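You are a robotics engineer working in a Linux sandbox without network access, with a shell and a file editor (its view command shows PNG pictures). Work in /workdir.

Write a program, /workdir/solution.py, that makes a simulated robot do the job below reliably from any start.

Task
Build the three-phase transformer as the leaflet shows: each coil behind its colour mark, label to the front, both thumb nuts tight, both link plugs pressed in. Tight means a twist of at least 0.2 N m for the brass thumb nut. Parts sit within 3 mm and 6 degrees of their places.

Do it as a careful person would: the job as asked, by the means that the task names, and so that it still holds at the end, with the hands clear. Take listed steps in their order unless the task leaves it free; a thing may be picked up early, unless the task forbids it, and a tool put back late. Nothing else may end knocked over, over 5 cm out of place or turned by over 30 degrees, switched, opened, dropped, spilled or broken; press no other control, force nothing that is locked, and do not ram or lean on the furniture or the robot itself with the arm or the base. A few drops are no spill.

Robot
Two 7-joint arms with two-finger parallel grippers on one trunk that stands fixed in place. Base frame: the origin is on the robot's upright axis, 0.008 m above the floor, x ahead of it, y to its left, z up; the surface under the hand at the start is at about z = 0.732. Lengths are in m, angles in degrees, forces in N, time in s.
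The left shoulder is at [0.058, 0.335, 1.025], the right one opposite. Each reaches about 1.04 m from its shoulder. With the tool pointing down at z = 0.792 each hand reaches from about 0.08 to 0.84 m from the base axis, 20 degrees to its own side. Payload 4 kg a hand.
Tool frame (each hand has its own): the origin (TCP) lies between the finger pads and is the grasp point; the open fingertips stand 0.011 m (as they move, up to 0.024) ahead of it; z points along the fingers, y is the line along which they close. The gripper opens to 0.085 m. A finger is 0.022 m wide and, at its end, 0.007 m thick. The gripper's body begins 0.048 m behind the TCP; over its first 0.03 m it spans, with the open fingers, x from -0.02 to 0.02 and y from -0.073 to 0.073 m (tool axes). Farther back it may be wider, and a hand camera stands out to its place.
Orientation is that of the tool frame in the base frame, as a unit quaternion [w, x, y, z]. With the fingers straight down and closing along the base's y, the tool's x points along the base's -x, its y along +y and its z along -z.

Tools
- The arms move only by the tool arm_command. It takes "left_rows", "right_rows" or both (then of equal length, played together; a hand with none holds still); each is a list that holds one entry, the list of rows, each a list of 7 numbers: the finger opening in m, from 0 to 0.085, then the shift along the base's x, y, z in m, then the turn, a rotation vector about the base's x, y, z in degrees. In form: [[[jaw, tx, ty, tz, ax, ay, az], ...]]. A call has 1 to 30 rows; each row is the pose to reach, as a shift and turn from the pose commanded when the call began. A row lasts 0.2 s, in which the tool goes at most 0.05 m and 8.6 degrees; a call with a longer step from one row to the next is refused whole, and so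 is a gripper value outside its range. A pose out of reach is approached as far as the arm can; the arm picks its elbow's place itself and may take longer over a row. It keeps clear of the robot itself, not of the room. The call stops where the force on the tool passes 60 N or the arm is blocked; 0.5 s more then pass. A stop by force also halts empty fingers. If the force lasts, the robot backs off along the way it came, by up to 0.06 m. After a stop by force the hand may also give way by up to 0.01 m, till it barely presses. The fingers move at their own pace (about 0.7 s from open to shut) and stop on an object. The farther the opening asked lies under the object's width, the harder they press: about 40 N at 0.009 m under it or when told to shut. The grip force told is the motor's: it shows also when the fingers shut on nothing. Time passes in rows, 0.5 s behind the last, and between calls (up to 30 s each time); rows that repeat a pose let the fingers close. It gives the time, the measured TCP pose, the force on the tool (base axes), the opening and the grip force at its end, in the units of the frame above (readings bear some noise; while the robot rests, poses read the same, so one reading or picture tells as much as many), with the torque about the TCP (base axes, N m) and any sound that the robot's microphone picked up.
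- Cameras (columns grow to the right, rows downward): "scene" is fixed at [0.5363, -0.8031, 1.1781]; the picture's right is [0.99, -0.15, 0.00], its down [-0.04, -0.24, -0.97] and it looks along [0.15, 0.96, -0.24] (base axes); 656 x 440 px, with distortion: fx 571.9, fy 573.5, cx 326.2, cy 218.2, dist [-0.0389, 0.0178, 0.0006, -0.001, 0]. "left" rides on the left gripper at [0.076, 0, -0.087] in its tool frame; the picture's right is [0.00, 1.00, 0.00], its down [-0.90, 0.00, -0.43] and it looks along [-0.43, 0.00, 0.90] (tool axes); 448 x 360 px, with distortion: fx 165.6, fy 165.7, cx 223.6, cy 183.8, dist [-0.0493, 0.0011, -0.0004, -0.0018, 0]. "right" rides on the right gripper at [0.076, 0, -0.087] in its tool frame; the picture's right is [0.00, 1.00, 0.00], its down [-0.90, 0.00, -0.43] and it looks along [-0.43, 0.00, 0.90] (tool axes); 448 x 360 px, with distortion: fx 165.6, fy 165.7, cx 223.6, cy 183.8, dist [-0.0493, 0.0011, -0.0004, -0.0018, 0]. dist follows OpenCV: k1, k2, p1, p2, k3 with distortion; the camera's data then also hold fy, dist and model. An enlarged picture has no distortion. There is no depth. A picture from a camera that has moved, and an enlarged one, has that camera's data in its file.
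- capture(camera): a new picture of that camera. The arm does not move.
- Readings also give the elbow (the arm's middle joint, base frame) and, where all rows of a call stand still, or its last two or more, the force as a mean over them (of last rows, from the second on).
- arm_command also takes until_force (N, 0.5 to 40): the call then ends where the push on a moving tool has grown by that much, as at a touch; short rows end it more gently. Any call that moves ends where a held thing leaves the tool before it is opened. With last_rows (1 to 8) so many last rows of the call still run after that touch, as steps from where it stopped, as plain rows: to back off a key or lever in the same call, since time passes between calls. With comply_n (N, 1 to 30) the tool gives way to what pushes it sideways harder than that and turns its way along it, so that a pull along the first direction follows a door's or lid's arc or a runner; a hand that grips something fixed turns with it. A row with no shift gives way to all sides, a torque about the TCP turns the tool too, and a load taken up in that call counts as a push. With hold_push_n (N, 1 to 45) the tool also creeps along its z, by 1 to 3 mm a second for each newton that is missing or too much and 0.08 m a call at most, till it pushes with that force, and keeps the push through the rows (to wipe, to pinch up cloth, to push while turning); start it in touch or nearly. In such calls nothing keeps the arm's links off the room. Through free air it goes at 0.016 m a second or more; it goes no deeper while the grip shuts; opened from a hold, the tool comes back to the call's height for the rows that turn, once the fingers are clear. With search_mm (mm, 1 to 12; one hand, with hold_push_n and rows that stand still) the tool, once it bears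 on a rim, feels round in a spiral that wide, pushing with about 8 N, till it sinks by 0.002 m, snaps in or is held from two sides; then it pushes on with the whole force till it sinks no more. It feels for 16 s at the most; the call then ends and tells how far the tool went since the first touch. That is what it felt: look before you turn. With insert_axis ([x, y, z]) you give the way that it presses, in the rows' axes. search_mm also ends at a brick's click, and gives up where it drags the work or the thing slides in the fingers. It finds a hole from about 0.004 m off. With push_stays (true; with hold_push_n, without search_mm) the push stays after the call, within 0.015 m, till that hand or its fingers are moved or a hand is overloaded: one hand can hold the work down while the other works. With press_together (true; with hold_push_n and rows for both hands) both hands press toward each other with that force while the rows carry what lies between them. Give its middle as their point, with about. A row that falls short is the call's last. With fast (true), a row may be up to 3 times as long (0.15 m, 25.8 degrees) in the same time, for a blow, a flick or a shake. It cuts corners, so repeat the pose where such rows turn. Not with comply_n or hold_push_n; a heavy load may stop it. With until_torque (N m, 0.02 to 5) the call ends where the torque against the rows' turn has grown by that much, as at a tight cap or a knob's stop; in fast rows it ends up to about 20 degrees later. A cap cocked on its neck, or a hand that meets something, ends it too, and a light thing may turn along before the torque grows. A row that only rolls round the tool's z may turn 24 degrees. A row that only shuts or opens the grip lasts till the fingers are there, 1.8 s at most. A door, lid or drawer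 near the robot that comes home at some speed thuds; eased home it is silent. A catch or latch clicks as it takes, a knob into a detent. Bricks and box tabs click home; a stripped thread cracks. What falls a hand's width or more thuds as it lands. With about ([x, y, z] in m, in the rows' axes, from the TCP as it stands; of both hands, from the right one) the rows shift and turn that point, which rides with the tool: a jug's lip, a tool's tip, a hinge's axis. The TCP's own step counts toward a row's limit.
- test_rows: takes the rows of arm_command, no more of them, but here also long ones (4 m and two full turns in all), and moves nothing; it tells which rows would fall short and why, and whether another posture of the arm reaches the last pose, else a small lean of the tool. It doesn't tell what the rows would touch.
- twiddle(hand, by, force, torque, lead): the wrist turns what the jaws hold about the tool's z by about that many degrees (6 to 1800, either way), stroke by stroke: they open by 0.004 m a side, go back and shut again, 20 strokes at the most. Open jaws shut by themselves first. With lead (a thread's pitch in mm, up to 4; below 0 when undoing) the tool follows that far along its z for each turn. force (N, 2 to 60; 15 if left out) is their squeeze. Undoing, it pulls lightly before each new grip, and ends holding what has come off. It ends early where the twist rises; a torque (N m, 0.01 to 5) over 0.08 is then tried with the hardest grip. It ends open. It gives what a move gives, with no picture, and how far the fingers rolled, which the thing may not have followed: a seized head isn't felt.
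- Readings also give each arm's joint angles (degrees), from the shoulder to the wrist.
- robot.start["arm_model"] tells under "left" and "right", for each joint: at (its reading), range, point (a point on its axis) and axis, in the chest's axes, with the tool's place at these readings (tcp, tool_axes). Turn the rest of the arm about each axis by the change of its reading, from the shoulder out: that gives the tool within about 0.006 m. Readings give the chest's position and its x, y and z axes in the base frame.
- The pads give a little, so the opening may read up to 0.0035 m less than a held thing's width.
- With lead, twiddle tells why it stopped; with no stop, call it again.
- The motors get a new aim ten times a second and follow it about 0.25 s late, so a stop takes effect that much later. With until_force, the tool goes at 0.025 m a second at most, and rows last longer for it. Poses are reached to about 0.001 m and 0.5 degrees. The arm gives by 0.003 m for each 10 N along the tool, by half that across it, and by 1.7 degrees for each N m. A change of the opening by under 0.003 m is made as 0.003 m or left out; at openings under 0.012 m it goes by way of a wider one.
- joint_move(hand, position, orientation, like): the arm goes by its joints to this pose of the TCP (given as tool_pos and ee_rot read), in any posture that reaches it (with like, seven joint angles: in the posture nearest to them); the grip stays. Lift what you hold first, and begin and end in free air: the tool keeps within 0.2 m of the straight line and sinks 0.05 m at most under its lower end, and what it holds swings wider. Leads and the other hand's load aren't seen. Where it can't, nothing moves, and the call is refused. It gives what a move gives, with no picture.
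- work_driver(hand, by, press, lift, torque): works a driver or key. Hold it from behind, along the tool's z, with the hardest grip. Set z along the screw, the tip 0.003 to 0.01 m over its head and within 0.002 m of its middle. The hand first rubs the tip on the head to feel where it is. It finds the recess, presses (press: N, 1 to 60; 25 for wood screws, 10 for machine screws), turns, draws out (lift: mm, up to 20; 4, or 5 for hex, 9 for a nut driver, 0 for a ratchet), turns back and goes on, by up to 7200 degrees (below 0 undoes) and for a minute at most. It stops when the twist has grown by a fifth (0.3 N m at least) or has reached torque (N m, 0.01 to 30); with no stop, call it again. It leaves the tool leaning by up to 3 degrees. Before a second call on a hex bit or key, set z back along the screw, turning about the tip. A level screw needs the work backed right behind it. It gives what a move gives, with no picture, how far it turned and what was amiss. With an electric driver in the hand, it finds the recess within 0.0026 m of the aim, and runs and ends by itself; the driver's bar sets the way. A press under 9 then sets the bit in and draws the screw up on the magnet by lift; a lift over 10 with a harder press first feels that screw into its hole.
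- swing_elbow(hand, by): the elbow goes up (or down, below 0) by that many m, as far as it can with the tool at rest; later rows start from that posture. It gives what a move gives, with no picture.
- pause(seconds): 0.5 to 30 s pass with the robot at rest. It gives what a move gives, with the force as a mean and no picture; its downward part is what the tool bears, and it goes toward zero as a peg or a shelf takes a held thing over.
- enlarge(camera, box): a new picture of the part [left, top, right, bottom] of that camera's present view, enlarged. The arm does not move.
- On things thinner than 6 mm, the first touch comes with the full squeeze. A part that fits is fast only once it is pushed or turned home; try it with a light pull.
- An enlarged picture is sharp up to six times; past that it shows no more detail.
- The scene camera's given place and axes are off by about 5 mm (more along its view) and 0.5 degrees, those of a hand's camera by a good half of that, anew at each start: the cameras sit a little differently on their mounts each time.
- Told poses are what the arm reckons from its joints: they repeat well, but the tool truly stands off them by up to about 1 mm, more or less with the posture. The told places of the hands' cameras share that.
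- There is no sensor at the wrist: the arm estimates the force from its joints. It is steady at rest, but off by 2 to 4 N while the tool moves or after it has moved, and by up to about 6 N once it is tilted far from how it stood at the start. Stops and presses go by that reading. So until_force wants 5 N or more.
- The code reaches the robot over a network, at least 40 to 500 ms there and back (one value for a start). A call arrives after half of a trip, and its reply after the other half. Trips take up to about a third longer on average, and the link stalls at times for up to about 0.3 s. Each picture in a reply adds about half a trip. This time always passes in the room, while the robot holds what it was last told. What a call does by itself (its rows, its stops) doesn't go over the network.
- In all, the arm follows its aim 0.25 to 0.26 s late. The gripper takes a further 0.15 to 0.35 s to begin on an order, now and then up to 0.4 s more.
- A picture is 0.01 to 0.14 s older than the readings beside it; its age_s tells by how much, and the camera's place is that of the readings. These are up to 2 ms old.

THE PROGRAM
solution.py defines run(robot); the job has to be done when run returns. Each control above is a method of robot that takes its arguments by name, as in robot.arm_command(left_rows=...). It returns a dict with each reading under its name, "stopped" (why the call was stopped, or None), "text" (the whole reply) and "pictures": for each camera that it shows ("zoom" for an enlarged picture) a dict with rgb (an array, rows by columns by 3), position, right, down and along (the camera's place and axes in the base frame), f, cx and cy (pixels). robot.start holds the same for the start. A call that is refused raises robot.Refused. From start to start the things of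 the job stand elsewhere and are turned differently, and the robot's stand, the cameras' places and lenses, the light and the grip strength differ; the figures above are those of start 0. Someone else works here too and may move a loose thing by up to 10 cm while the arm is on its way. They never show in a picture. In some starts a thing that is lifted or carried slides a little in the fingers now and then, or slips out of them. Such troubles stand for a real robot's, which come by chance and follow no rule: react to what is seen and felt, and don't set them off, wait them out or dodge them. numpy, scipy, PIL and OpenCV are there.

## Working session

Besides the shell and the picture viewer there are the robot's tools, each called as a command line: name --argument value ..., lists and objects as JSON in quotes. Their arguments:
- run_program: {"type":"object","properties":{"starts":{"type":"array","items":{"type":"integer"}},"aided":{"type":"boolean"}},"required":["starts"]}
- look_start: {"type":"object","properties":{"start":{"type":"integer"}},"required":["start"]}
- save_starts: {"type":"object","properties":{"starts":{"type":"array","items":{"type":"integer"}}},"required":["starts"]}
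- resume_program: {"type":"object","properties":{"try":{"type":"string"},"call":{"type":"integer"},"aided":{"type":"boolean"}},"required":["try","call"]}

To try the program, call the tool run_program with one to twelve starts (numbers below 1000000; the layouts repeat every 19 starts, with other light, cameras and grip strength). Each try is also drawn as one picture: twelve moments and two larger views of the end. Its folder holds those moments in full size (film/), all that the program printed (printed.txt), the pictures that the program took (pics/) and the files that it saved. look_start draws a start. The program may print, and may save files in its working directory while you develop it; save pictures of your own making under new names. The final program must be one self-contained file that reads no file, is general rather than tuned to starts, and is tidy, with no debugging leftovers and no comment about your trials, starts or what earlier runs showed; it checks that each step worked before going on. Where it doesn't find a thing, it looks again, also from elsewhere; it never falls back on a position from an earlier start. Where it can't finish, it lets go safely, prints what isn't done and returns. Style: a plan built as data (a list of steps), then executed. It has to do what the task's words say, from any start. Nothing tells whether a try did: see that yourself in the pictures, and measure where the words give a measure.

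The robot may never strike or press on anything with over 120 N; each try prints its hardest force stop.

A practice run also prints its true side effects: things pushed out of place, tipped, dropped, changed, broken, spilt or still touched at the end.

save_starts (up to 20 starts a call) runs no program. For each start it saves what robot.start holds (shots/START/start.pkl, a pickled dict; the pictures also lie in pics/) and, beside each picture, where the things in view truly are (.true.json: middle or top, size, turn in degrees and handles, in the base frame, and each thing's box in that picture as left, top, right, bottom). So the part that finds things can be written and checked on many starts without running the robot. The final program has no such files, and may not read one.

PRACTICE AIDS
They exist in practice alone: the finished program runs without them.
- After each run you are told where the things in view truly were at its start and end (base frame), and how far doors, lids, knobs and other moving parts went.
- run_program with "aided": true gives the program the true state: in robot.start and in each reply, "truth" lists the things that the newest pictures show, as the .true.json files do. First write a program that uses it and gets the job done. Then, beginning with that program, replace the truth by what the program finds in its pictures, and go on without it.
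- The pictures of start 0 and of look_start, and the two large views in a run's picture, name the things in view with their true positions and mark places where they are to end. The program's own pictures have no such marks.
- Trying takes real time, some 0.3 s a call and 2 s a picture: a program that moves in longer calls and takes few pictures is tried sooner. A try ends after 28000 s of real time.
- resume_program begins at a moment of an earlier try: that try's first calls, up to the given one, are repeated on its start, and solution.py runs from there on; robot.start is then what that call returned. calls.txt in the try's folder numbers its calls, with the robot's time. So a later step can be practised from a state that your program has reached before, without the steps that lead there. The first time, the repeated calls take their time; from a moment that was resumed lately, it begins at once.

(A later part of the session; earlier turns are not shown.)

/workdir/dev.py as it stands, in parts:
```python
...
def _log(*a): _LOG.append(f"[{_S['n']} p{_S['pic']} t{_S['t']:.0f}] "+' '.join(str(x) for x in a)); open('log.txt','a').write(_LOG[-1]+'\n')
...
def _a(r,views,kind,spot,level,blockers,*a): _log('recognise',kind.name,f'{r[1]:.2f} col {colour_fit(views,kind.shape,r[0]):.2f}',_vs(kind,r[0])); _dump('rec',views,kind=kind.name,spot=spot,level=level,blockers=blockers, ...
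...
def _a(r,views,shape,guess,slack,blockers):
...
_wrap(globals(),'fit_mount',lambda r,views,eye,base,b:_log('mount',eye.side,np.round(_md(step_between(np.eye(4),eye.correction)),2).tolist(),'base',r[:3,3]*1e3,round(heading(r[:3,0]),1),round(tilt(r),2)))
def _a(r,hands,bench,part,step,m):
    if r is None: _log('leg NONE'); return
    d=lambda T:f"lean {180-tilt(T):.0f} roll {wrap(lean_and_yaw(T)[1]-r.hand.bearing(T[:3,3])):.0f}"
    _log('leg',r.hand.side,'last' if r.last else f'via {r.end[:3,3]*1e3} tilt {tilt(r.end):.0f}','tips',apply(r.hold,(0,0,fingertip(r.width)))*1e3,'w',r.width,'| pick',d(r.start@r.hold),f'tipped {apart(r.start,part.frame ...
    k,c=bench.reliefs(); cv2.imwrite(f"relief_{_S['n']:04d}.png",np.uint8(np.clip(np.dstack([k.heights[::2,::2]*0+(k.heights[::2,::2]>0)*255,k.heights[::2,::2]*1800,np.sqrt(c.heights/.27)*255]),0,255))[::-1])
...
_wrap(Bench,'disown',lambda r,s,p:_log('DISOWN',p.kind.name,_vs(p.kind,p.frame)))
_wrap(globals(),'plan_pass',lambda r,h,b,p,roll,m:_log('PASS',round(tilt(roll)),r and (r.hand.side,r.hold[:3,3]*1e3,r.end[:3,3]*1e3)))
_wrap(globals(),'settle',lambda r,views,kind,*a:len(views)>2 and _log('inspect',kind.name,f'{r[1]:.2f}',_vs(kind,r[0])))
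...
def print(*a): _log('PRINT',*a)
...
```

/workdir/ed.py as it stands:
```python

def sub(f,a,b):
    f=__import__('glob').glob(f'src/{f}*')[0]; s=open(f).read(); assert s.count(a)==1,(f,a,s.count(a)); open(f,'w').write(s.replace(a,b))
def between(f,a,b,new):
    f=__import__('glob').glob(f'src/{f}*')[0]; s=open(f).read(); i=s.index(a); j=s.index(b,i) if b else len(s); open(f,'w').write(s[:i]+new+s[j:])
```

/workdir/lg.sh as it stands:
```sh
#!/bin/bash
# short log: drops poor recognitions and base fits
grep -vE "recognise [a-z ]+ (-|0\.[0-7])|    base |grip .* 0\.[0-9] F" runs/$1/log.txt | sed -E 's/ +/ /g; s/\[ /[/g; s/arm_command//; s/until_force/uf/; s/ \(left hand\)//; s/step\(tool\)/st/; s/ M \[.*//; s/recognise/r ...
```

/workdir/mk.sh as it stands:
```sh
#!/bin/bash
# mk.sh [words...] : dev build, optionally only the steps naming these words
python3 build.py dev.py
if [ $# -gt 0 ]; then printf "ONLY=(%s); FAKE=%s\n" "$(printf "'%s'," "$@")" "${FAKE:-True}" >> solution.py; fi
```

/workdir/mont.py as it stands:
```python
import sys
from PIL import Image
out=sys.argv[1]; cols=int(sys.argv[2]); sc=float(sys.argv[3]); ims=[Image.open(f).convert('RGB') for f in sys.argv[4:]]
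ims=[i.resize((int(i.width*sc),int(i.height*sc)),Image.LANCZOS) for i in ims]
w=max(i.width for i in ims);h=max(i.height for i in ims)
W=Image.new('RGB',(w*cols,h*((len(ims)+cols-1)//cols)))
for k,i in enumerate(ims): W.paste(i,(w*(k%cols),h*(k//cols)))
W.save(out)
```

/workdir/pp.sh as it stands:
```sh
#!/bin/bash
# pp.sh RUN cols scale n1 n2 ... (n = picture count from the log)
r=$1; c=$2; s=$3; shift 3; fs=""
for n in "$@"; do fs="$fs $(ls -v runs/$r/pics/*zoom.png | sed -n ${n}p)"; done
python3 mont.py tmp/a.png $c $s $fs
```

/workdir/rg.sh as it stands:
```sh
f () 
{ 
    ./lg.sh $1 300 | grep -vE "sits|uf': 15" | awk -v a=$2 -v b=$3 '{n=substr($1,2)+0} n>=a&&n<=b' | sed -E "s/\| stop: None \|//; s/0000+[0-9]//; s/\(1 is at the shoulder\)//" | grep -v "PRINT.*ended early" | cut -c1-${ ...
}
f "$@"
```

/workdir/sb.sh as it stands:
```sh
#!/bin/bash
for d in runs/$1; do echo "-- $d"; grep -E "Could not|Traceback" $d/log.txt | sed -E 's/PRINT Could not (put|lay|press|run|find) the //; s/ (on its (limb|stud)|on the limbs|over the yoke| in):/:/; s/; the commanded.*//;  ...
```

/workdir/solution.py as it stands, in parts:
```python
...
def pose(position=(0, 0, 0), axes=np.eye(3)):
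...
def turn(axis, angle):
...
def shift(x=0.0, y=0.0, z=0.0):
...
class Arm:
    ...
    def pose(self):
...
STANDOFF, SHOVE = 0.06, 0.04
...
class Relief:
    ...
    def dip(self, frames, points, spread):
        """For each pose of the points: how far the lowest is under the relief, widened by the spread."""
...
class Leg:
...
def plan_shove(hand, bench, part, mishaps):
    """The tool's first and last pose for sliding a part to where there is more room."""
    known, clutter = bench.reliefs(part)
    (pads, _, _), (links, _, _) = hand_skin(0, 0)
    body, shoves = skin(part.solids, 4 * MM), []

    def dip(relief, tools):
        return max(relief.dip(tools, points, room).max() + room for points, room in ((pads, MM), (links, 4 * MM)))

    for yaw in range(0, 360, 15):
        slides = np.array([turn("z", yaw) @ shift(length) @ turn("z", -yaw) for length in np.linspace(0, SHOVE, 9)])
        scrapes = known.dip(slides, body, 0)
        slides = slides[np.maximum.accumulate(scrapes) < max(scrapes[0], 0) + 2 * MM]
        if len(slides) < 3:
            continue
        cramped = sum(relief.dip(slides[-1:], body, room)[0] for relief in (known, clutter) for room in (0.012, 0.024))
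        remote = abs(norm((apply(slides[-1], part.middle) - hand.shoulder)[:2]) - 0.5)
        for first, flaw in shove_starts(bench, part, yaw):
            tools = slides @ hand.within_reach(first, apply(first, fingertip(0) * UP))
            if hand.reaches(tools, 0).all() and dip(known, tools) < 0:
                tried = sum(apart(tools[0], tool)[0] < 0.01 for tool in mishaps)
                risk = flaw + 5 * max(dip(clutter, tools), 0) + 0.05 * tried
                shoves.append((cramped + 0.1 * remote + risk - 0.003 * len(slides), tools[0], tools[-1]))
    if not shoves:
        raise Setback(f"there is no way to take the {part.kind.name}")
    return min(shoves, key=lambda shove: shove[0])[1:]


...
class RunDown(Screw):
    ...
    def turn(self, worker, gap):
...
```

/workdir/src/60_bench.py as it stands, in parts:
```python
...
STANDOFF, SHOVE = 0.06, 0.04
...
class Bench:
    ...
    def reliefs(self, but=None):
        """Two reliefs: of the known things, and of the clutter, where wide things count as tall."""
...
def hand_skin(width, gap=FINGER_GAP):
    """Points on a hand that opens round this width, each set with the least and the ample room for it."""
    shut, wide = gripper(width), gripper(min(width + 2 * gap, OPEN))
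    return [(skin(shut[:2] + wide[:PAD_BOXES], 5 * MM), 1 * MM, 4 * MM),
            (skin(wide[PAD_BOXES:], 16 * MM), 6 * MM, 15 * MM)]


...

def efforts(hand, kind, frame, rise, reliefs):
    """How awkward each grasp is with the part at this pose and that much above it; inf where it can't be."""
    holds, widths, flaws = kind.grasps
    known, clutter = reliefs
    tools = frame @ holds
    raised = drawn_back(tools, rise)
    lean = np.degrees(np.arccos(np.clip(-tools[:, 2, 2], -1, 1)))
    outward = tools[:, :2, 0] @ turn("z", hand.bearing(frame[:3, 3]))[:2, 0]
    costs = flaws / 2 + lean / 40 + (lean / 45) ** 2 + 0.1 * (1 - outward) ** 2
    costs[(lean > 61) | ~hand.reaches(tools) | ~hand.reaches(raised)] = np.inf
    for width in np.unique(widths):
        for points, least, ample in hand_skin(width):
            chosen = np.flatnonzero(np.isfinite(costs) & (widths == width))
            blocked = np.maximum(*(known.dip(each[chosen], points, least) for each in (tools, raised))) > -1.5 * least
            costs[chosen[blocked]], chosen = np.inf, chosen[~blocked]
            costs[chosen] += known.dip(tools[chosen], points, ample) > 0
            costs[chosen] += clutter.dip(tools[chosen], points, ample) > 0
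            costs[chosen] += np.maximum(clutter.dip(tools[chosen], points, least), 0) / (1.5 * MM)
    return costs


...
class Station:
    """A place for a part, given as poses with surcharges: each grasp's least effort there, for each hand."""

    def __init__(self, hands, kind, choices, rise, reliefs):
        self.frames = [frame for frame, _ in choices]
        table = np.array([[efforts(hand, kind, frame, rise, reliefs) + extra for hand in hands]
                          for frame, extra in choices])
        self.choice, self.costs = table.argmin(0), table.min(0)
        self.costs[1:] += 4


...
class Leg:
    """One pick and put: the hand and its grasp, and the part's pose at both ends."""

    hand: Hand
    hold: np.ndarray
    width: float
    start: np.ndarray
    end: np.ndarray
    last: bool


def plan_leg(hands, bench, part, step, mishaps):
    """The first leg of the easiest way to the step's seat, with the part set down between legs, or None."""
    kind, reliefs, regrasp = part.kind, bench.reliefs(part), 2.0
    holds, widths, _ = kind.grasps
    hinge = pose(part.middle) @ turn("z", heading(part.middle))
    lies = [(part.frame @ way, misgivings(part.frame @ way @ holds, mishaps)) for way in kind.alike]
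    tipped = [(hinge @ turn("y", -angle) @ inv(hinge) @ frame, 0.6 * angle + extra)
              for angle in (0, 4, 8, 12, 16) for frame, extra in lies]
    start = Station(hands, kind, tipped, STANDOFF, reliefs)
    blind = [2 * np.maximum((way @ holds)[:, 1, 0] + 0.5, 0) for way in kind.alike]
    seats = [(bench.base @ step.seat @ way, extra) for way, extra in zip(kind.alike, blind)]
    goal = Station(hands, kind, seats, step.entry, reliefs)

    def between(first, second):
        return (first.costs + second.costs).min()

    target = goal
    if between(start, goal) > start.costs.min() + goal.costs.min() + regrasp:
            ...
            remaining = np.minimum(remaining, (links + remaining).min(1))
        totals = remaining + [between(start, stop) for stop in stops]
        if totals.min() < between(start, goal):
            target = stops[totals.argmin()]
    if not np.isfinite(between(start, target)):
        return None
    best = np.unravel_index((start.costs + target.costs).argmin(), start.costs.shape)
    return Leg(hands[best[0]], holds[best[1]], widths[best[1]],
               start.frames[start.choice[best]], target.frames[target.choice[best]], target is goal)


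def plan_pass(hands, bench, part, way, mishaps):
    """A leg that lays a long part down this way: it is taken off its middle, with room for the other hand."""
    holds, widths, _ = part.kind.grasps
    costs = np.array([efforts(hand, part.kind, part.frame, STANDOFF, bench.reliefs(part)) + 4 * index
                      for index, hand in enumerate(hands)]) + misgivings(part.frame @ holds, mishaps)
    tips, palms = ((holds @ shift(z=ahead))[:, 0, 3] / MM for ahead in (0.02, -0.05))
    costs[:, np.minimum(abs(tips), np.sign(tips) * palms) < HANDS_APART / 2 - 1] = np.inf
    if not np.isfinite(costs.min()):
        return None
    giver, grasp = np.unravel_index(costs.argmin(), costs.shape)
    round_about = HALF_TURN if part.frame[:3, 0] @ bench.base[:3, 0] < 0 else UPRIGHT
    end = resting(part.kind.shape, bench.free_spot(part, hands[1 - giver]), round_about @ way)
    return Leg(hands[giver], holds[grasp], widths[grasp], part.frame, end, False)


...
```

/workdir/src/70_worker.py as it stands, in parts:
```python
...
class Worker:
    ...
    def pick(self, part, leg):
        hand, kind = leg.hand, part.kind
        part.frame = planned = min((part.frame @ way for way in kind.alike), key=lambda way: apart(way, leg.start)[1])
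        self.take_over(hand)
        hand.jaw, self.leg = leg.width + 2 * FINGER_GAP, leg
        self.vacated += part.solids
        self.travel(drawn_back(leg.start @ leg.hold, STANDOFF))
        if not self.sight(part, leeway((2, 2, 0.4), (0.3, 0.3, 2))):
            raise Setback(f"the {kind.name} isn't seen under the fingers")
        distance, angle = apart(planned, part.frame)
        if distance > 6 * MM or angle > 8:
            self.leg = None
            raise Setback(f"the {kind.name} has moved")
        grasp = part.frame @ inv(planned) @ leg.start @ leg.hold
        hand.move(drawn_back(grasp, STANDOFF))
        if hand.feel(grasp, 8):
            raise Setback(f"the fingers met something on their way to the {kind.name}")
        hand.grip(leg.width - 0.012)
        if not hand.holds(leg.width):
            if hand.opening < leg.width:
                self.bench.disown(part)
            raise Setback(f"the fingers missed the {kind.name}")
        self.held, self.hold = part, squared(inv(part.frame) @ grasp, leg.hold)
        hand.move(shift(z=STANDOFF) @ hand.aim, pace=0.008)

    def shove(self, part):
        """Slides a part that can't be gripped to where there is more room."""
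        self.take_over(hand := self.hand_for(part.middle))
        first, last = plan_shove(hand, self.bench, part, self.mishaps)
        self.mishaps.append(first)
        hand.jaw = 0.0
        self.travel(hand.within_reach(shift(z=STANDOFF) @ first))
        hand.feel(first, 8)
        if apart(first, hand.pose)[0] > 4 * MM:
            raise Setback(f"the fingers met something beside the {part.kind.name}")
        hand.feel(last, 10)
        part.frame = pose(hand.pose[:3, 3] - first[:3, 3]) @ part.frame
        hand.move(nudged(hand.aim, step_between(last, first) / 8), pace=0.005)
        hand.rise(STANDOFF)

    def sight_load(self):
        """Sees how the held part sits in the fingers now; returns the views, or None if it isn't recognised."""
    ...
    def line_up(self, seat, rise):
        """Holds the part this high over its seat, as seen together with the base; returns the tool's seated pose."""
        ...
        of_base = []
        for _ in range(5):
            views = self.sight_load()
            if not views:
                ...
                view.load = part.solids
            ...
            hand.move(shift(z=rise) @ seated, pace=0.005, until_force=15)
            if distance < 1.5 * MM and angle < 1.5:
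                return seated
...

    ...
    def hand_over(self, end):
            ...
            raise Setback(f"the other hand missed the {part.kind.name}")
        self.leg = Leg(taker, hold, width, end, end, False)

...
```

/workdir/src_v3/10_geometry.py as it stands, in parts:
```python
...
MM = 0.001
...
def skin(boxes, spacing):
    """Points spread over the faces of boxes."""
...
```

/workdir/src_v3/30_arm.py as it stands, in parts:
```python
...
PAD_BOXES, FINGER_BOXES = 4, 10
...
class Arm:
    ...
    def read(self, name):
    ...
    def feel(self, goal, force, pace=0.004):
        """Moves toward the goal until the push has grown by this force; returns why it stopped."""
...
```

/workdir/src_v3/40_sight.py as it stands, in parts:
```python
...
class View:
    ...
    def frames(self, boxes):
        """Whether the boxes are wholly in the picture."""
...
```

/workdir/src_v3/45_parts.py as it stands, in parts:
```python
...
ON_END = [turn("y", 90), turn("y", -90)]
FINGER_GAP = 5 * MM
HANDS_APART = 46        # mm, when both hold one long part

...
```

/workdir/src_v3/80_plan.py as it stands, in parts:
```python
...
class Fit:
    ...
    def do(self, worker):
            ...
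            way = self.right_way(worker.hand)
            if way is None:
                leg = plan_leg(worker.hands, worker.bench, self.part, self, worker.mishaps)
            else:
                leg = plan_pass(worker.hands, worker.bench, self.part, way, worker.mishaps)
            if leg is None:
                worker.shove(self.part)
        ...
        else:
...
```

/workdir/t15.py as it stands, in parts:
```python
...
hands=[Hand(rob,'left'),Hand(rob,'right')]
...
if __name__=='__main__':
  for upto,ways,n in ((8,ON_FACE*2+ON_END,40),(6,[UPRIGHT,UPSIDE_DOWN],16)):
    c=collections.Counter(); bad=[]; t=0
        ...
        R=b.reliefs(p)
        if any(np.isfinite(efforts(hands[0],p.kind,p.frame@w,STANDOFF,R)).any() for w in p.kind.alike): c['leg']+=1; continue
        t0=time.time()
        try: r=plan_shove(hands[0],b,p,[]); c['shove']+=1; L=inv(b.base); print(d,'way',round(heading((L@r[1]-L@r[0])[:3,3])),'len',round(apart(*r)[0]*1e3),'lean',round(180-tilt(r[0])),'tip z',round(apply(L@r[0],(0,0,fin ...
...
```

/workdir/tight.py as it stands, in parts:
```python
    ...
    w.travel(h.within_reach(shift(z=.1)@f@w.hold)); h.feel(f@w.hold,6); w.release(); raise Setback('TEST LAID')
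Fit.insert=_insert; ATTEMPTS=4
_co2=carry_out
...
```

```bash
cd /workdir && python3 - <<'E'
from ed import *
sub('45','FINGER_GAP = 5 * MM\n','FINGER_GAP = 5 * MM     # between an open pad and the part\nNARROW_GAP = 2.5 * MM   # the same where there is no room for more\n')
sub('60','''    return [(skin(shut[:2] + wide[:PAD_BOXES], 5 * MM), 1 * MM, 4 * MM),
            (skin(wide[PAD_BOXES:], 16 * MM), 6 * MM, 15 * MM)]''','''    return [(skin(shut[:2] + wide[:PAD_BOXES], 5 * MM), 0.2 * gap, 4 * MM),
            (skin(wide[PAD_BOXES:], 16 * MM), 1.2 * gap, 15 * MM)]''')
sub('60','def efforts(hand, kind, frame, rise, reliefs):','def efforts(hand, kind, frame, rise, reliefs, gap):')
sub('60','for points, least, ample in hand_skin(width):\n','for points, least, ample in hand_skin(width, gap):\n')
sub('60','choices, rise, reliefs):','choices, rise, reliefs, gap=FINGER_GAP):')
sub('60','efforts(hand, kind, frame, rise, reliefs) + extra','efforts(hand, kind, frame, rise, reliefs, gap) + extra')
sub('60','''    end: np.ndarray
    last: bool
''','''    end: np.ndarray
    gap: float = FINGER_GAP
    last: bool = False
''')
sub('60','def plan_leg(hands, bench, part, step, mishaps):','def plan_leg(hands, bench, part, step, mishaps, gap):')
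sub('60','start = Station(hands, kind, tipped, STANDOFF, reliefs)\n','''start = Station(hands, kind, tipped, STANDOFF, reliefs, gap)
''')
sub('60','target.frames[target.choice[best]], target is goal)','target.frames[target.choice[best]], gap, target is goal)')
sub('60','def plan_pass(hands, bench, part, way, mishaps):','def plan_pass(hands, bench, part, way, mishaps, gap):')
sub('60','STANDOFF, bench.reliefs(part)) + 4 * index','STANDOFF, bench.reliefs(part), gap) + 4 * index')
sub('60','part.frame, end, False)','part.frame, end, gap)')
sub('70','Leg(taker, hold, width, end, end, False)','Leg(taker, hold, width, end, end)')
sub('70','leg.width + 2 * FINGER_GAP, leg','leg.width + 2 * leg.gap, leg')
sub('70','hand.feel(last, 10)','hand.feel(last, 8, pace=0.0015)')
sub('70','''        for _ in range(5):
            views = self.sight_load()''','''        for play in (1.5, 1.5, 2, 3, 4):
            views = self.sight_load()''')
sub('70','if distance < 1.5 * MM and angle < 1.5:','if distance < play * MM and angle < play:')
between('80','            if way is None:\n','            if leg is None:','''            plan, goal = (plan_leg, self) if way is None else (plan_pass, way)
            legs = (plan(worker.hands, worker.bench, self.part, goal, worker.mishaps, gap)
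                    for gap in (FINGER_GAP, NARROW_GAP))
            leg = next(filter(None, legs), None)
''')
s=open('dev.py').read().replace("def _a(r,hands,bench,part,step,m):\n    if r is None: _log('leg NONE')","def _a(r,hands,bench,part,step,m,gap):\n    if r is None: _log('leg NONE',gap)").replace("lambda r,h,b,p,roll,m:","lambda r,h,b,p,roll,m,g:"); open('dev.py','w').write(s)
s=open('t15.py').read().replace("        if any(np.isfinite(efforts(hands[0],p.kind,p.frame@w,STANDOFF,R)).any() for w in p.kind.alike): c['leg']+=1; continue\n","        g=next((g for g in (FINGER_GAP,NARROW_GAP) if any(np.isfinite(efforts(hands[0],p.kind,p.frame@w,STANDOFF,R,g)).any() for w in p.kind.alike)),None)\n        if g: c[g]+=1; continue\n").replace("ON_END,40)","ON_END,80)"); open('t15.py','w').write(s)
E
./mk.sh; time python3 t15.py
```

```text
2100 lines
(-79, -30, 233, 1) way -27 len 20 lean 23 tip z 21 | (-77, -27, 189, 2) way -18 len 20 lean 23 tip z 21 | (-1, -38, 283, 4) way 123 len 15 lean 0 tip z 33 | (-81, -26, 334, 5) way -166 len 40 lean 23 tip z 33 | (-47, -28, 340, 4) way -12 len 20 lean 23 tip z 33 | (22, -31, 329, 5) way -18 len 15 lean 23 tip z 33 | (61, -22, 116, 3) way -166 len 40 lean 43 tip z 23 | (76, -28, 106, 2) way -12 len 40 lean 23 tip z 21 | (68, -38, 293, 3) way -78 len 40 lean 0 tip z 25 | (-102, -27, 258, 3) way -177 len 40 lean 23 tip z 23 | (72, -41, 171, 3) way -33 len 40 lean 23 tip z 21 | (-63, -32, 284, 1) way 18 len 25 lean 23 tip z 23 | (67, -46, 106, 1) way -63 len 40 lean 0 tip z 25 | (91, -44, 278, 1) way -18 len 40 lean 23 tip z 19 | (-46, -26, 205, 5) way -1 len 40 lean 23 tip z 41 | (-56, -31, 95, 1) way 18 len 25 lean 23 tip z 23 | (-48, -30, 205, 5) way -18 len 15 lean 23 tip z 25 | (-58, -53, 334, 5) way -87 len 40 lean 23 tip z 33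 | (83, -42, 272, 2) way -27 len 40 lean 23 tip z 21 | 
 press the right link plug in {0.005: 51, 'shove': 19, 0.0025: 6, 'none': 4} [(56, -36, 34, 1), (39, -21, 323, 5), (-57, -28, 250, 1), (20, -27, 53, 3)] 0.7

 put the right thumb nut on its stud {0.005: 14, 0.0025: 2} [] 0
real	0m24.443s
user	0m24.509s
sys	0m0.465s
```

```bash
cd /workdir && python3 - <<'E'
from ed import *
sub('60','''        slides = np.array([turn("z", yaw) @ shift(length) @ turn("z", -yaw) for length in np.linspace(0, SHOVE, 9)])
        scrapes = known.dip(slides, body, 0)
        slides = slides[np.maximum.accumulate(scrapes) < max(scrapes[0], 0) + 2 * MM]
        if len(slides) < 3:
            continue
''','''        slides = np.array([pose(length * turn("z", yaw)[:3, 0]) for length in np.linspace(0, SHOVE, 9)])
        scrapes = known.dip(slides, body, 0)
        free = (np.maximum.accumulate(scrapes) < max(scrapes[0], 0) + 2 * MM).sum()
        slides = slides[:max(free, 4)]
''')
sub('60','risk - 0.003 * len(slides), tools','risk + 0.3 / free, tools')
E
./mk.sh; python3 t15.py | grep -v "way"; ./mk.sh plug; sed -i 's/ATTEMPTS=4/ATTEMPTS=7/' tight.py; cat tight.py >> solution.py; grep -l Traceback runs/0[23]*/log.txt
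```

```text
2099 lines
 press the right link plug in {0.005: 51, 'shove': 22, 0.0025: 6, 'none': 1} [(20, -27, 53, 3)] 0.7

 put the right thumb nut on its stud {0.005: 14, 0.0025: 2} [] 0
2099 lines
```

run_program --starts '[6,13,8,12,17]' --aided true

```text
start 6: the program ran to its end; ended at 358 s after 184 calls; force stops 0; side effects: none; picture: runs/038_start6/film.png
truly, at the start (base frame, m): yellow coil middle [0.608, 0.406, 0.766], turned -88.0 degrees; green coil middle [0.748, 0.409, 0.766], turned -119.0 degrees; red coil middle [0.468, 0.422, 0.766], turned -86.0 degrees; iron yoke middle [0.387, 0.371, 0.752], turned 83.0 degrees; clamp bar middle [0.742, 0.209, 0.747], turned 63.0 degrees; brass thumb nut middle [0.64, 0.067, 0.748], turned -79.0 degrees; link plug middle [0.535, 0.027, 0.766], turned -88.0 degrees; brass thumb nut middle [0.622, -0.029, 0.748], turned -63.0 degrees; link plug middle [0.585, 0.028, 0.766], turned -88.0 degrees; green terminal block middle [0.529, -0.087, 0.755], turned -82.0 degrees; orange plug-in relay middle [0.531, -0.153, 0.76], turned -94.0 degrees; blue plug-in relay middle [0.532, -0.217, 0.76], turned -80.0 degrees; orange terminal block middle [0.601, -0.084, 0.755], turned -95.0 degrees; blue plug-in relay middle [0.603, -0.15, 0.76], turned -83.0 degrees; orange plug-in relay middle [0.604, -0.214, 0.76], turned -98.0 degrees; fuse cartridge middle [0.674, -0.084, 0.765], turned -88.0 degrees
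truly, at the end (base frame, m): yellow coil middle [0.608, 0.406, 0.766], turned -88.0 degrees; green coil middle [0.748, 0.409, 0.766], turned -119.0 degrees; red coil middle [0.468, 0.422, 0.766], turned -86.0 degrees; iron yoke middle [0.387, 0.371, 0.752], turned 83.0 degrees; clamp bar middle [0.742, 0.209, 0.747], turned 63.0 degrees; brass thumb nut middle [0.64, 0.067, 0.748], turned -79.0 degrees; link plug middle [0.529, 0.238, 0.776], turned -88.0 degrees; brass thumb nut middle [0.622, -0.029, 0.748], turned -63.0 degrees; link plug middle [0.531, 0.184, 0.776], turned -88.0 degrees; green practice plug middle [0.137, 0.665, 0.746], turned 2.0 degrees; blue plug-in relay middle [0.532, -0.217, 0.76], turned -80.0 degrees
[184 p47 t358] PRINT The transformer is built. | setbacks 3 real 343

start 13: the program ran to its end; ended at 456 s after 201 calls; force stops 0; side effects: none; picture: runs/038_start13/film.png
truly, at the start (base frame, m): yellow coil middle [0.587, 0.461, 0.763], turned -79.0 degrees; green coil middle [0.726, 0.49, 0.763], turned -77.0 degrees; red coil middle [0.508, 0.463, 0.763], turned -93.0 degrees; iron yoke middle [0.389, 0.419, 0.749], turned -38.0 degrees; clamp bar middle [0.726, 0.331, 0.745], turned -63.0 degrees; brass thumb nut middle [0.758, 0.108, 0.745], turned -107.0 degrees; link plug middle [0.551, 0.06, 0.764], turned -85.0 degrees; brass thumb nut middle [0.678, 0.01, 0.745], turned -81.0 degrees; link plug middle [0.601, 0.064, 0.764], turned -85.0 degrees; blue plug-in relay middle [0.563, -0.183, 0.758], turned -77.0 degrees; orange plug-in relay middle [0.635, -0.177, 0.758], turned -95.0 degrees; transformer base middle [0.584, 0.248, 0.805], turned -85.0 degrees; orange plug-in relay middle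 [0.557, -0.119, 0.758], turned -91.0 degrees; fuse cartridge middle [0.707, -0.17, 0.762], turned -85.0 degrees
truly, at the end (base frame, m): yellow coil middle [0.587, 0.461, 0.763], turned -79.0 degrees; green coil middle [0.726, 0.49, 0.763], turned -77.0 degrees; red coil middle [0.508, 0.463, 0.763], turned -93.0 degrees; iron yoke middle [0.389, 0.419, 0.749], turned -38.0 degrees; clamp bar middle [0.726, 0.331, 0.745], turned -63.0 degrees; brass thumb nut middle [0.758, 0.108, 0.745], turned -107.0 degrees; link plug middle [0.532, 0.271, 0.774], turned 95.0 degrees; brass thumb nut middle [0.678, 0.01, 0.745], turned -81.0 degrees; link plug middle [0.537, 0.217, 0.774], turned 95.0 degrees; green practice plug middle [0.114, 0.672, 0.744], turned 5.0 degrees
[201 p51 t456] PRINT The transformer is built. | setbacks 2 real 413

start 8: the program ran to its end; ended at 820 s after 427 calls; force stops 0; side effects: none; picture: runs/038_start8/film.png
truly, at the start (base frame, m): yellow coil middle [0.602, 0.557, 0.761], turned -79.0 degrees; green coil middle [0.744, 0.531, 0.761], turned -71.0 degrees; red coil middle [0.515, 0.518, 0.761], turned -102.0 degrees; iron yoke middle [0.443, 0.657, 0.747], turned 159.0 degrees; clamp bar middle [0.719, 0.365, 0.742], turned 93.0 degrees; brass thumb nut middle [0.741, 0.199, 0.743], turned -116.0 degrees; link plug middle [0.584, 0.144, 0.761], turned -80.0 degrees; brass thumb nut middle [0.815, 0.175, 0.743], turned -47.0 degrees; link plug middle [0.633, 0.153, 0.761], turned -80.0 degrees; green terminal block middle [0.594, 0.031, 0.75], turned -74.0 degrees; orange plug-in relay middle [0.606, -0.034, 0.755], turned -86.0 degrees; blue plug-in relay middle [0.617, -0.097, 0.755], turned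 -72.0 degrees; orange terminal block middle [0.665, 0.044, 0.75], turned -87.0 degrees; blue plug-in relay middle [0.677, -0.021, 0.755], turned -75.0 degrees; transformer base middle [0.601, 0.335, 0.802], turned -80.0 degrees; orange plug-in relay middle [0.688, -0.084, 0.755], turned -90.0 degrees
truly, at the end (base frame, m): yellow coil middle [0.602, 0.557, 0.761], turned -79.0 degrees; green coil middle [0.744, 0.531, 0.761], turned -71.0 degrees; red coil middle [0.519, 0.502, 0.761], turned -87.0 degrees; iron yoke middle [0.443, 0.657, 0.747], turned 159.0 degrees; clamp bar middle [0.719, 0.365, 0.742], turned 93.0 degrees; brass thumb nut middle [0.741, 0.199, 0.743], turned -116.0 degrees; link plug middle [0.557, 0.3, 0.772], turned 100.0 degrees; brass thumb nut middle [0.815, 0.175, 0.743], turned -47.0 degrees; link plug middle [0.536, 0.464, 0.751], turned -88.0 degrees; transformer base middle [0.601, 0.335, 0.802], turned -80.0 degrees
FAILED press the left link plug in
[427 p121 t820] PRINT The transformer is built. | setbacks 8 real 801

start 12: the program ran to its end; ended at 491 s after 229 calls; force stops 0; side effects: none; picture: runs/038_start12/film.png
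truly, at the start (base frame, m): yellow coil middle [0.631, 0.465, 0.758], turned -72.0 degrees; green coil middle [0.769, 0.428, 0.758], turned -27.0 degrees; red coil middle [0.513, 0.473, 0.758], turned -71.0 degrees; iron yoke middle [0.605, 0.586, 0.744], turned -146.0 degrees; clamp bar middle [0.819, 0.225, 0.739], turned -63.0 degrees; brass thumb nut middle [0.701, 0.106, 0.74], turned -86.0 degrees; link plug middle [0.6, 0.112, 0.758], turned -83.0 degrees; brass thumb nut middle [0.765, 0.075, 0.74], turned 153.0 degrees; link plug middle [0.649, 0.118, 0.758], turned -83.0 degrees; transformer base middle [0.628, 0.302, 0.799], turned -83.0 degrees
truly, at the end (base frame, m): yellow coil middle [0.637, 0.467, 0.758], turned -76.0 degrees; green coil middle [0.769, 0.428, 0.758], turned -27.0 degrees; red coil middle [0.513, 0.474, 0.758], turned -70.0 degrees; iron yoke middle [0.605, 0.586, 0.744], turned -146.0 degrees; clamp bar middle [0.819, 0.225, 0.739], turned -63.0 degrees; brass thumb nut middle [0.701, 0.106, 0.74], turned -86.0 degrees; link plug middle [0.581, 0.269, 0.769], turned -83.0 degrees; brass thumb nut middle [0.765, 0.075, 0.74], turned 153.0 degrees; link plug middle [0.575, 0.323, 0.769], turned -83.0 degrees; green practice plug middle [0.147, 0.713, 0.738], turned 7.0 degrees
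[229 p62 t490] PRINT The transformer is built. | setbacks 3 real 445

start 17: the program ran to its end; ended at 1444 s after 744 calls; force stops 0; side effects: none; picture: runs/038_start17/film.png
truly, at the start (base frame, m): yellow coil middle [0.749, 0.332, 0.776], turned 164.0 degrees; green coil middle [0.86, 0.212, 0.776], turned -60.0 degrees; red coil middle [0.601, 0.32, 0.776], turned -144.0 degrees; iron yoke middle [0.731, 0.442, 0.762], turned 0.0 degrees; clamp bar middle [0.835, 0.021, 0.757], turned -99.0 degrees; brass thumb nut middle [0.723, -0.044, 0.758], turned -105.0 degrees; link plug middle [0.602, -0.045, 0.776], turned -101.0 degrees; brass thumb nut middle [0.746, -0.122, 0.758], turned -74.0 degrees; link plug middle [0.651, -0.055, 0.776], turned -101.0 degrees; green terminal block middle [0.572, -0.155, 0.765], turned -95.0 degrees; orange plug-in relay middle [0.559, -0.22, 0.77], turned -107.0 degrees; orange terminal block middle [0.642, -0.168, 0.765], turned -108.0 degrees; blue plug-in relay middle [0.63, -0.233, 0.77], turned -96.0 degrees; blue plug-in relay middle [0.548, -0.282, 0.77], turned -93.0 degrees; fuse cartridge middle [0.714, -0.183, 0.775], turned -101.0 degrees; orange plug-in relay middle [0.618, -0.296, 0.77], turned -111.0 degrees
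truly, at the end (base frame, m): yellow coil middle [0.749, 0.332, 0.776], turned 164.0 degrees; green coil middle [0.86, 0.212, 0.776], turned -60.0 degrees; red coil middle [0.601, 0.32, 0.776], turned -144.0 degrees; iron yoke middle [0.731, 0.442, 0.762], turned 0.0 degrees; clamp bar middle [0.835, 0.021, 0.757], turned -99.0 degrees; brass thumb nut middle [0.723, -0.044, 0.758], turned -105.0 degrees; link plug middle [0.478, 0.165, 0.767], turned 80.0 degrees; brass thumb nut middle [0.746, -0.122, 0.758], turned -74.0 degrees; link plug middle [0.641, 0.162, 0.786], turned -100.0 degrees; green practice plug middle [0.349, 0.663, 0.756], turned -11.0 degrees; blue plug-in relay middle [0.548, -0.282, 0.77], turned -93.0 degrees; orange plug-in relay middle [0.618, -0.296, 0.77], turned -111.0 degrees; orange plug-in relay middle [0.559, -0.22, 0.77], turned -107.0 degrees
FAILED press the right link plug in
[744 p220 t1444] PRINT The transformer is built. | setbacks 9 real 1302
```

```bash
cd /workdir && ./sb.sh '038_*' 120; for r in 8 12; do echo == $r; ./rg.sh 038_start$r 55 210 140 | grep -E "leg l|leg r|shove|inspect|TOUCH|grip|DISOWN|left the tool" | head -16; done;  echo == 17; ./lg.sh 038_start17 140 | awk '/press the right/{f=1} f' | grep -E "leg l|leg r|shove|inspect|DISOWN|left the tool|PRINT" | head -30
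```

```text
-- runs/038_start12
[62 p17] left plug in: TEST LAID
[82 p22] left plug in: the fingers met something on their way to the plug
[167 p44] right plug in: TEST LAID
-- runs/038_start13
[62 p17] left plug in: TEST LAID
[156 p39] right plug in: TEST LAID
-- runs/038_start17
[64 p17] left plug in: TEST LAID
[183 p44] left plug in: the fingers missed the plug
[303 p82] right plug in: TEST LAID
[448 p127] right plug in: the plug doesn't go down to its seat
[451 p127] right plug in: MEE (row 21 (right hand): the held thing left the tool
[481 p135] right plug in: MEE (row 6 : the held thing left the tool
[551 p161] right plug in: the plug doesn't go down to its seat
[640 p189] right plug in: no loose plug is in sight
[740 p220] right plug in: MEE (row 9 : the held thing left the tool
-- runs/038_start6
[57 p17] left plug in: MEE (row 8 : the held thing left the tool
[79 p20] left plug in: TEST LAID
[138 p35] right plug in: TEST LAID
-- runs/038_start8
[71 p19] left plug in: TEST LAID
[111 p28] left plug in: the fingers met something on their way to the plug
    x5
[297 p80] left plug in: no loose plug is in sight
[358 p97] right plug in: TEST LAID
== 8
[56 p18 t69] leg left last tips [-0. 2.8 14. ] w 0.031 | pick lean 15 roll -152 tipped 180 | put lean 15 roll -172 3.0s
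[63 p19 t103] grip 19.0 -> 30.7 40.9 F [0.1 0.1 -0.3]
[69 p19 t120]  {'uf': 6} | stop: row 14: TOUCH | [565.9 412. 838.9] F [0.1, -0.8, -1.2]
[85 p23 t146] inspect plug 1.62 err [-1. -0.1 1.7] dyaw -0 tilt 90/90
[85 p23 t146] shove [558.6 384.4 775. ] [538.6 419.1 775. ] part [559. 414.9 756.7] 0.5s
[106 p27 t194] inspect plug 1.54 err [-0.5 0.2 -1.1] dyaw -0 tilt 89/90
[106 p27 t194] leg left via [411. 214.9 743.9] tilt 90 tips [0. -1.9 27.6] w 0.031 | pick lean 28 roll -15 tipped 16 | put lean 22 roll -56 
[111 p28 t214]  {'uf': 8} | stop: row 14: TOUCH | [552.9 471.3 789. ] F [0.5, -1.7, 1.1]
[125 p32 t236] inspect plug 1.67 err [-0.5 0.4 -0.5] dyaw 0 tilt 90/90
[125 p32 t236] leg left via [417.2 180.4 743.9] tilt 90 tips [0. -1.9 27.6] w 0.031 | pick lean 29 roll 166 tipped 16 | put lean 22 roll -61
[131 p33 t256]  {'uf': 8} | stop: row 5: TOUCH | [552.5 487.9 816.5] F [-0.1, -0.2, -0.1]
[146 p37 t283] inspect plug 1.68 err [-0.7 0.3 -0.1] dyaw -180 tilt 90/90
[146 p37 t283] leg left via [411. 214.9 743.9] tilt 90 tips [0. -0.1 28.4] w 0.031 | pick lean 29 roll -15 tipped 172 | put lean 22 roll -56
[151 p38 t300]  {'uf': 8} | stop: row 7: TOUCH | [554.6 485.4 814.6] F [0.5, -0.3, 0.9]
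[165 p42 t321] inspect plug 1.63 err [-0.5 0.5 -0.3] dyaw -180 tilt 90/90
[165 p42 t321] leg left via [417.2 180.4 743.9] tilt 90 tips [0. -0.1 28.4] w 0.031 | pick lean 29 roll 165 tipped 172 | put lean 22 roll -6
== 12
[56 p17 t100] grip 19.0 -> 30.7 42.8 F [0.4 1.5 2.3]
[60 p17 t112]  {'uf': 6} | stop: row 20: the held thing left the tool | [582.7 372.7 810.6] F [0.8, 1.0, 0.2]
[76 p21 t137] inspect plug 1.74 err [0.7 0.4 0.2] dyaw 180 tilt 90/90
[76 p21 t137] leg left via [429.4 214. 740.7] tilt 90 tips [-0. 2. 28.] w 0.031 | pick lean 0 roll 110 tipped 0 | put lean 0 roll -69 5.5s
[82 p22 t158]  {'uf': 8} | stop: row 16: TOUCH | [570.4 458.4 767.7] F [-0.1, 0.0, 0.6]
[96 p26 t186] inspect plug 1.78 err [0.8 0.3 0.1] dyaw 180 tilt 90/90
[96 p26 t186] leg left via [429.4 214. 740.7] tilt 90 tips [-0. 2. 28.] w 0.031 | pick lean 0 roll 110 tipped 0 | put lean 0 roll -69 5.1s
[103 p27 t209] grip 19.0 -> 30.7 42.7 F [-1.3 -0.3 3.4]
[111 p29 t226]  {'uf': 6} | stop: row 13: TOUCH | [426.1 243. 764.8] F [0.2, -1.4, 1.7]
[125 p33 t252] inspect plug 1.67 err [1.3 0.1 0.3] dyaw -0 tilt 90/90
[125 p33 t252] leg left last tips [-0. 4. 20.] w 0.031 | pick lean 53 roll -70 tipped 180 | put lean 38 roll -172 4.4s
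[131 p34 t271] grip 19.0 -> 30.7 42.1 F [0.9 1.6 -0.1]
[144 p40 t291]  {'uf': 7} | stop: row 5: TOUCH | [556.7 319.9 794.7] F [1.4, -1.7, -0.6]
[145 p40 t293]  {'uf': 18} | stop: row 5: TOUCH | {'heard': 'snap'} [557.3 320. 789.8] F [2.3, -1.3, -6.5]
[155 p43 t309] leg left last tips [-0. -0. 13.] w 0.031 | pick lean 0 roll 29 tipped 180 | put lean 0 roll -166 2.1s
[161 p44 t327] grip 19.0 -> 30.7 42.5 F [1. -0.2 1.2]
== 17
[290 p81 t593] inspect plug 1.66 err [-1. 0.5 -0. ] dyaw -180 tilt 90/90
[290 p81 t593] leg left last tips [0. 0. 23.] w 0.031 | pick lean 30 roll 47 tipped 180 | put lean 60 roll -169 10.5s
[303 p82 t633] PRINT Could not press the right plug in: TEST LAID
[367 p102 t731] inspect plug 1.77 err [-0.6 1.1 -1. ] dyaw 180 tilt 90/90
[367 p102 t731] leg right last tips [-0. 5.3 22.2] w 0.031 | pick lean 60 roll 62 tipped 180 | put lean 30 roll 130 9.3s
[448 p127 t918] PRINT Could not press the right plug in: the link plug doesn't go down to its seat
[451 p127 t926]  {} | stop: row 21 (right hand): the held thing left the tool | [428.6 -81. 841.6] F [0.1, 2.4, 0.0]
[451 p127 t926] PRINT Could not press the right plug in: a move ended early (stopped in row 21 (right hand): the held thing left the tool; t
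[467 p131 t956] inspect plug 1.73 err [0. 1.1 -1. ] dyaw -180 tilt 90/90
[467 p131 t956] leg left last tips [-0. 1.6 24.2] w 0.031 | pick lean 38 roll -3 tipped 180 | put lean 52 roll -169 9.7s
[481 p135 t993]  {'uf': 15} | stop: row 6: the held thing left the tool | [610. 113.7 826.9] F [-0.2, 1.0, 1.7]
[481 p135 t993] PRINT Could not press the right plug in: a move ended early (stopped in row 6: the held thing left the tool; the commanded p
[496 p139 t1024] inspect plug 1.40 err [-1. 1.4 -2.2] dyaw -0 tilt 11/10
[496 p139 t1024] leg left last tips [-0. -0.5 19. ] w 0.031 | pick lean 3 roll 11 tipped 0 | put lean 8 roll -169 2.5s
[551 p161 t1127] PRINT Could not press the right plug in: the link plug doesn't go down to its seat
[640 p189 t1266] PRINT Could not press the right plug in: no loose link plug is in sight
[733 p219 t1416] leg left last tips [-0. -0. 13.] w 0.031 | pick lean 0 roll 11 tipped 180 | put lean 0 roll -169 3.2s
[740 p220 t1436]  {} | stop: row 9: the held thing left the tool | [477.4 165.9 845.5] F [-0.6, 1.1, 2.3]
[740 p220 t1436] PRINT Could not press the right plug in: a move ended early (stopped in row 9: the held thing left the tool; the commanded 
[744 p220 t1444] PRINT The transformer is built.
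```

```bash
cd /workdir && ./rg.sh 038_start17 395 448 150 | grep -E "sink|snap|click|search|grip" | cut -c1-110 | head -14; echo ...; ./rg.sh 038_start17 476 530 150 | grep -vE "rec plug" | sed -E 's/stop: row [0-9]+: //; s/col [0-9.]+ st \[[^]]*\]//' | head -34; grep -n "base 0" runs/038_start17/log.txt | sed -n '1,2p;$p'
```

```text
[398 p109 t804] grip 19.0 -> 30.7 39.5 F [0.2 1.5 -0.5]
[411 p115 t823] sink 7 gap 9.2 [0.2 -0.4 0. ]
[412 p115 t841]  {'hold_push_n': 9, 'search_mm': 3, 'insert_axis': [0, 0, -1]}  {'the right tool went since th
[413 p115 t842] sink 7 gap 5.4 [-1. -0.5 -0.8]
[414 p115 t844] sink 18 gap 5.5 [-1.8 0. -1.7]
[415 p115 t846] sink 28 gap 5.3 [-0.5 -1.7 -1.2]
[416 p115 t848] sink 40 gap 4.5 [-11.4 -9.2 32.6]
[427 p121 t860] sink 7 gap 8.5 [-0.2 -0.2 -0.2]
[428 p121 t876]  {'hold_push_n': 9, 'search_mm': 3, 'insert_axis': [0, 0, -1]} | stop: row 2 (right hand): it 
[429 p121 t878] sink 7 gap 4.8 [2.8 1. -0.1]
[430 p121 t880] sink 18 gap 4.9 [3.1 1.5 -1.7]
[431 p121 t882] sink 28 gap 3.9 [-6.4 -4.8 24.6]
[432 p121 t883] sink 40 gap 3.6 [-9.5 -7.2 31.8]
[443 p127 t894] sink 7 gap 8.6 [-0.6 -1.5 -0.5]
...
[479 p134 t990] fol plug 1.65  err [-1.2 1.1 -1.3] dyaw 1 tilt 3/2
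[496 p139 t1024] fol plug 1.17  err [2. 0.7 -1.7] dyaw -1 tilt 0/10
[496 p139 t1024] inspect plug 1.40 err [-1. 1.4 -2.2] dyaw -0 tilt 11/10
[496 p139 t1024] leg left last tips [-0. -0.5 19. ] w 0.031 | pick lean 3 roll 11 tipped 0 | put lean 8 roll -169 2.5s
[499 p139 t1042] joint_move {'hand': 'left', 'position': [0.539955798975982, 0.4199876070567959, 1.0749], 'orientation': [np.float64(-0.03335305878500
[500 p139 t1044] UNTWIST left [8.2 15.7 25.5 89.5 -6.9 76.2 7.7]
[503 p140 t1049] fol plug 1.82  err [-0.7 0.9 -1.5] dyaw -0 tilt 10/10
[506 p140 t1056] grip 19.0 -> 30.7 39.7 F [-1.2 -0.3 1. ]
[512 p142 t1067] fol plug 1.57  err [-0.5 0.5 -1.2] dyaw -0 tilt 1/0
[516 p145 t1071] fol plug 1.60  err [-1.6 1. -1.3] dyaw -0 tilt 0/0
[520 p148 t1074] fol plug 1.61  err [-1.3 -0.1 -1.2] dyaw -0 tilt 0/0
[523 p149 t1078]  {'uf': 7} | TOUCH | [632.1 108.9 821.3] F [0.4, 0.1, 1.2]
[523 p149 t1078] sink 7 gap 9.0 [0.4 0.1 1.2]
[524 p149 t1086]  {'hold_push_n': 9, 'search_mm': 3, 'insert_axis': [0, 0, -1]} | it sank and bears again, or is held from two sides | {'
[525 p149 t1087]  {'uf': 7} | TOUCH | [631.6 109.2 820.6] F [1.2, 0.0, 1.2]
[525 p149 t1087] sink 7 gap 8.3 [1.2 0. 1.2]
[529 p151 t1090] fol plug 1.59  err [-0.4 0.8 -1.3] dyaw -0 tilt 0/1
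97:[208 p53 t443]    base 0.98 [-0.55, -0.27, 0.53, -0.04, 0.06, -0.01]
100:[212 p56 t446]    base 0.97 [-0.58, -0.29, 0.61, -0.04, 0.08, -0.02]
286:[547 p161 t1113]    base 0.95 [-0.55, 0.03, 0.3, 0.06, 0.04, 0.19]
```

```bash
cd /workdir && cat > ps.py <<'E'
import glob,re,sys
for d in sorted(glob.glob('runs/'+sys.argv[1])):
    out='';on=False
    for l in open(d+'/log.txt'):
        if '=====' in l: on='press the' in l; out+=' |' if on else ''
        if not on: continue
        if m:=re.search(r'leg (\w)\w+ last.*put lean (\d+)',l): last=f' {m[1]}{m[2]}:'
        if m:=re.search(r'sink (\d+) gap (\S+)',l): out+=last+(f' {m[2]}' if m[1]=='7' else f'/{m[2]}'); last=''
        if 'search_mm' in l: out+=' G'
        if 'snap' in l: out+='*'
    if ':' in out: print(d[5:].replace('start',''),out)
E
python3 ps.py '03[4678]_*'; grep -E "^\[(51[0-9]|52[0-9]|53[0-9]|54[0-9]) " runs/038_start17/log.txt | grep -E "base 0|follow|search" | sed -E 's/ +/ /g; s/col [0-9.]+//; s/err.*//; s/arm_command.*stop://' | cut -c1-230; grep mount runs/038_start17/log.txt; ./pp.sh 038_start17 3 0.8 147 148 149
```

```text
034_304  | l23: 5.0*/0.5 | l38: 6.6/4.5*/-0.5
034_305  | l0: 8.7 G 5.9/5.5/3.2*/0.5 | l15: 10.5 G 5.6/5.3*/0.8
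034_306  | l0: 9.2 G 6.0/5.8/4.7*/0.3 | l15: 10.1 G 4.5*/0.5
034_309  | l0: 10.0 G 4.9*/0.5 | l53: 8.5 G 4.2/3.8/3.0*/-3.4
034_311  | l0: 6.2*/0.6 | l38: 7.7 G 5.0/4.5/3.5*/-3.0
034_314  | l0: 9.0 G 5.5/5.5*/0.2 | l30: 9.1 G 4.5/5.1/4.3*/-0.9
034_315  | l15: 6.3/4.7*/-0.2 | l38: 5.4*/0.7
034_318  | l15: 8.7 G 5.8/5.6/4.6*/-0.7 | l45: 8.1 G 5.3/4.8/3.8*/-0.7
034_319  | l15: 6.2/3.2*/0.3 | l45: 11.5 G 0.5/0.6/0.5/-0.5 11.4 G 5.4/3.7*/0.2
034_321  | l15: 9.4 G 6.1/5.1/4.2*/-0.1 | l0: 8.4 G 6.5/5.9*/0.6
034_322  | l15: 10.2 G 5.1/2.7*/0.4 | l38: 8.3 G 4.4/4.3/1.3*/-1.0
036_1  | l15: 9.9 G 5.0/2.9*/0.0 |
036_12  | | l38: 5.2*/-0.1
036_13  | l15: 7.5 G 4.4/4.5*/0.3 |
036_16  | l30: 7.7 G 3.8*/0.0 | l30: 8.3 G 4.1/4.3/4.0*/-0.2
036_2  | l38: 5.4*/0.1 | l30: 8.0 G 4.6/4.1*/-0.2
036_4  | l30: 6.8/4.2/1.4*/-2.9 | l15: 9.9 G 5.5/5.2/3.3*/0.0
036_6  | l0: 8.7 G 5.1/3.8*/0.0 | l38: 8.0 G 4.8/4.4/3.7/2.4 8.2 G 4.7/4.6/3.6*/-1.5
036_9  | l0: 10.0 G 6.0/5.2/4.1*/-0.1 | l45: 7.7 G 3.4/2.8*/-0.6
037_1  | l30: 8.7 G 5.6/4.9/4.0/2.6 l30: 8.9 G 4.4/4.4/3.2*/-4.9 | l38: 6.8*/0.9
037_13  | | l38: 7.8 G 3.6/3.7*/-1.1
037_2  | l38: 8.7 G 5.3/4.3*/0.1 | l38: 5.9*/-0.5
037_4  | l30: 6.8/4.2/3.5*/-4.1 | l38: 8.0 G 4.8/4.4*/-0.7
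037_6  | l38: 8.1 G 4.0/3.9*/-1.6 |
037_9  | l38: 6.7/4.7/1.7*/-1.0 | l38: 7.3 G 4.6/4.4/2.8*/-1.6
038_12  | l38: 5.1*/0.2 | l30: 9.5 G 5.1/5.2/4.2/1.6 8.6 G 4.1/4.4*/-0.2
038_13  | l38: 7.3 G 3.8/3.2*/-0.5 | l38: 8.6 G 4.0/3.8*/-0.4
038_17  | l15: 8.2 G 7.5 8.6 G 5.4/5.5/4.4*/-0.2 | r30: 9.2 G 5.4/5.5/5.3/4.5 8.5 G 4.8/4.9/3.9/3.6 8.6 G 4.5/4.9/4.4/3.7 l8: 9.0 G 8.3 8.2 G 7.6 8.5 G 8.3
038_6  | l38: 6.1/3.5*/-0.4 | l45: 8.5 G 4.0/3.8*/-1.6
038_8  | | l30: 8.4 G 5.1/5.0/4.5/0.9 9.0 G 4.9/5.1*/0.6
[512 p142 t1067] follow link plug 1.57  step(tool) [-0.4 0.1 0.2 -0.4 -0.3 0. ] at [631.5 110.5 828.8] 
[513 p143 t1067] base 0.96 [-0.51, -0.05, 0.47, 0.02, -0.01, 0.17]
[516 p145 t1071] follow link plug 1.60  step(tool) [-0. -0.1 2.1 0.4 0. -0. ] at [630.4 110. 797.7] 
[517 p146 t1071] base 0.91 [-0.63, -0.02, 0.32, -0.01, 0.06, 0.2]
[520 p148 t1074] follow link plug 1.61  step(tool) [-0. 0. 0. -0.1 0. 0. ] at [630.7 109.9 799.8] 
[521 p149 t1074] base 0.93 [-0.62, -0.1, 0.31, 0.03, 0.02, 0.17]
[524 p149 t1086]  row 2 (left hand): it sank and bears again, or is held from two sides | {'the left tool went since the first touch': [-0.0015, 0.0003, -0.0007]} [631.3 109.3 820.6] F [0.2, 1.5, 0.6] M [-0.03, 0.06, -0.07] w 0.03
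[529 p151 t1090] follow link plug 1.59  step(tool) [-0.1 0. 0.1 -0.1 -0.2 -0. ] at [629.6 110.8 829.7] 
[530 p152 t1090] base 0.95 [-0.63, 0.07, 0.34, 0.01, -0.01, 0.13]
[533 p154 t1094] follow link plug 1.61  step(tool) [ 0.1 0. -0.1 -0. 0.2 -0. ] at [630. 109.7 799.6] 
[534 p155 t1094] base 0.95 [-0.67, 0.01, 0.39, -0.01, 0.01, 0.14]
[537 p155 t1106]  row 2 (left hand): it sank and bears again, or is held from two sides | {'the left tool went since the first touch': [-0.0017, 0.0006, -0.0003]} [630.8 109.7 820.1] F [-1.3, -0.6, 0.5] M [0.12, -0.15, -0.13] w 0.
[542 p157 t1110] follow link plug 1.61  step(tool) [-0.4 -0. 1.8 0.1 -0.3 -0. ] at [629.7 110.1 827.9] 
[543 p158 t1110] base 0.94 [-0.49, -0.07, 0.32, -0.01, 0.01, 0.17]
[546 p160 t1113] follow link plug 1.63  step(tool) [ 0.2 -0. -0.2 0. 0.2 0.1] at [630.2 111.1 799.7] 
[547 p161 t1113] base 0.95 [-0.55, 0.03, 0.3, 0.06, 0.04, 0.19]
[39 p12 t50] mount left [-5.3, 1.39, 5.34, 0.09, 0.24, -0.01] base [684.8 127.6 748.1] -100.6 0.07
[391 p108 t786] mount right [-4.0, 3.69, -1.69, -0.16, 0.12, -0.0] base [685.1 127.5 748.5] -100.5 0.07
```

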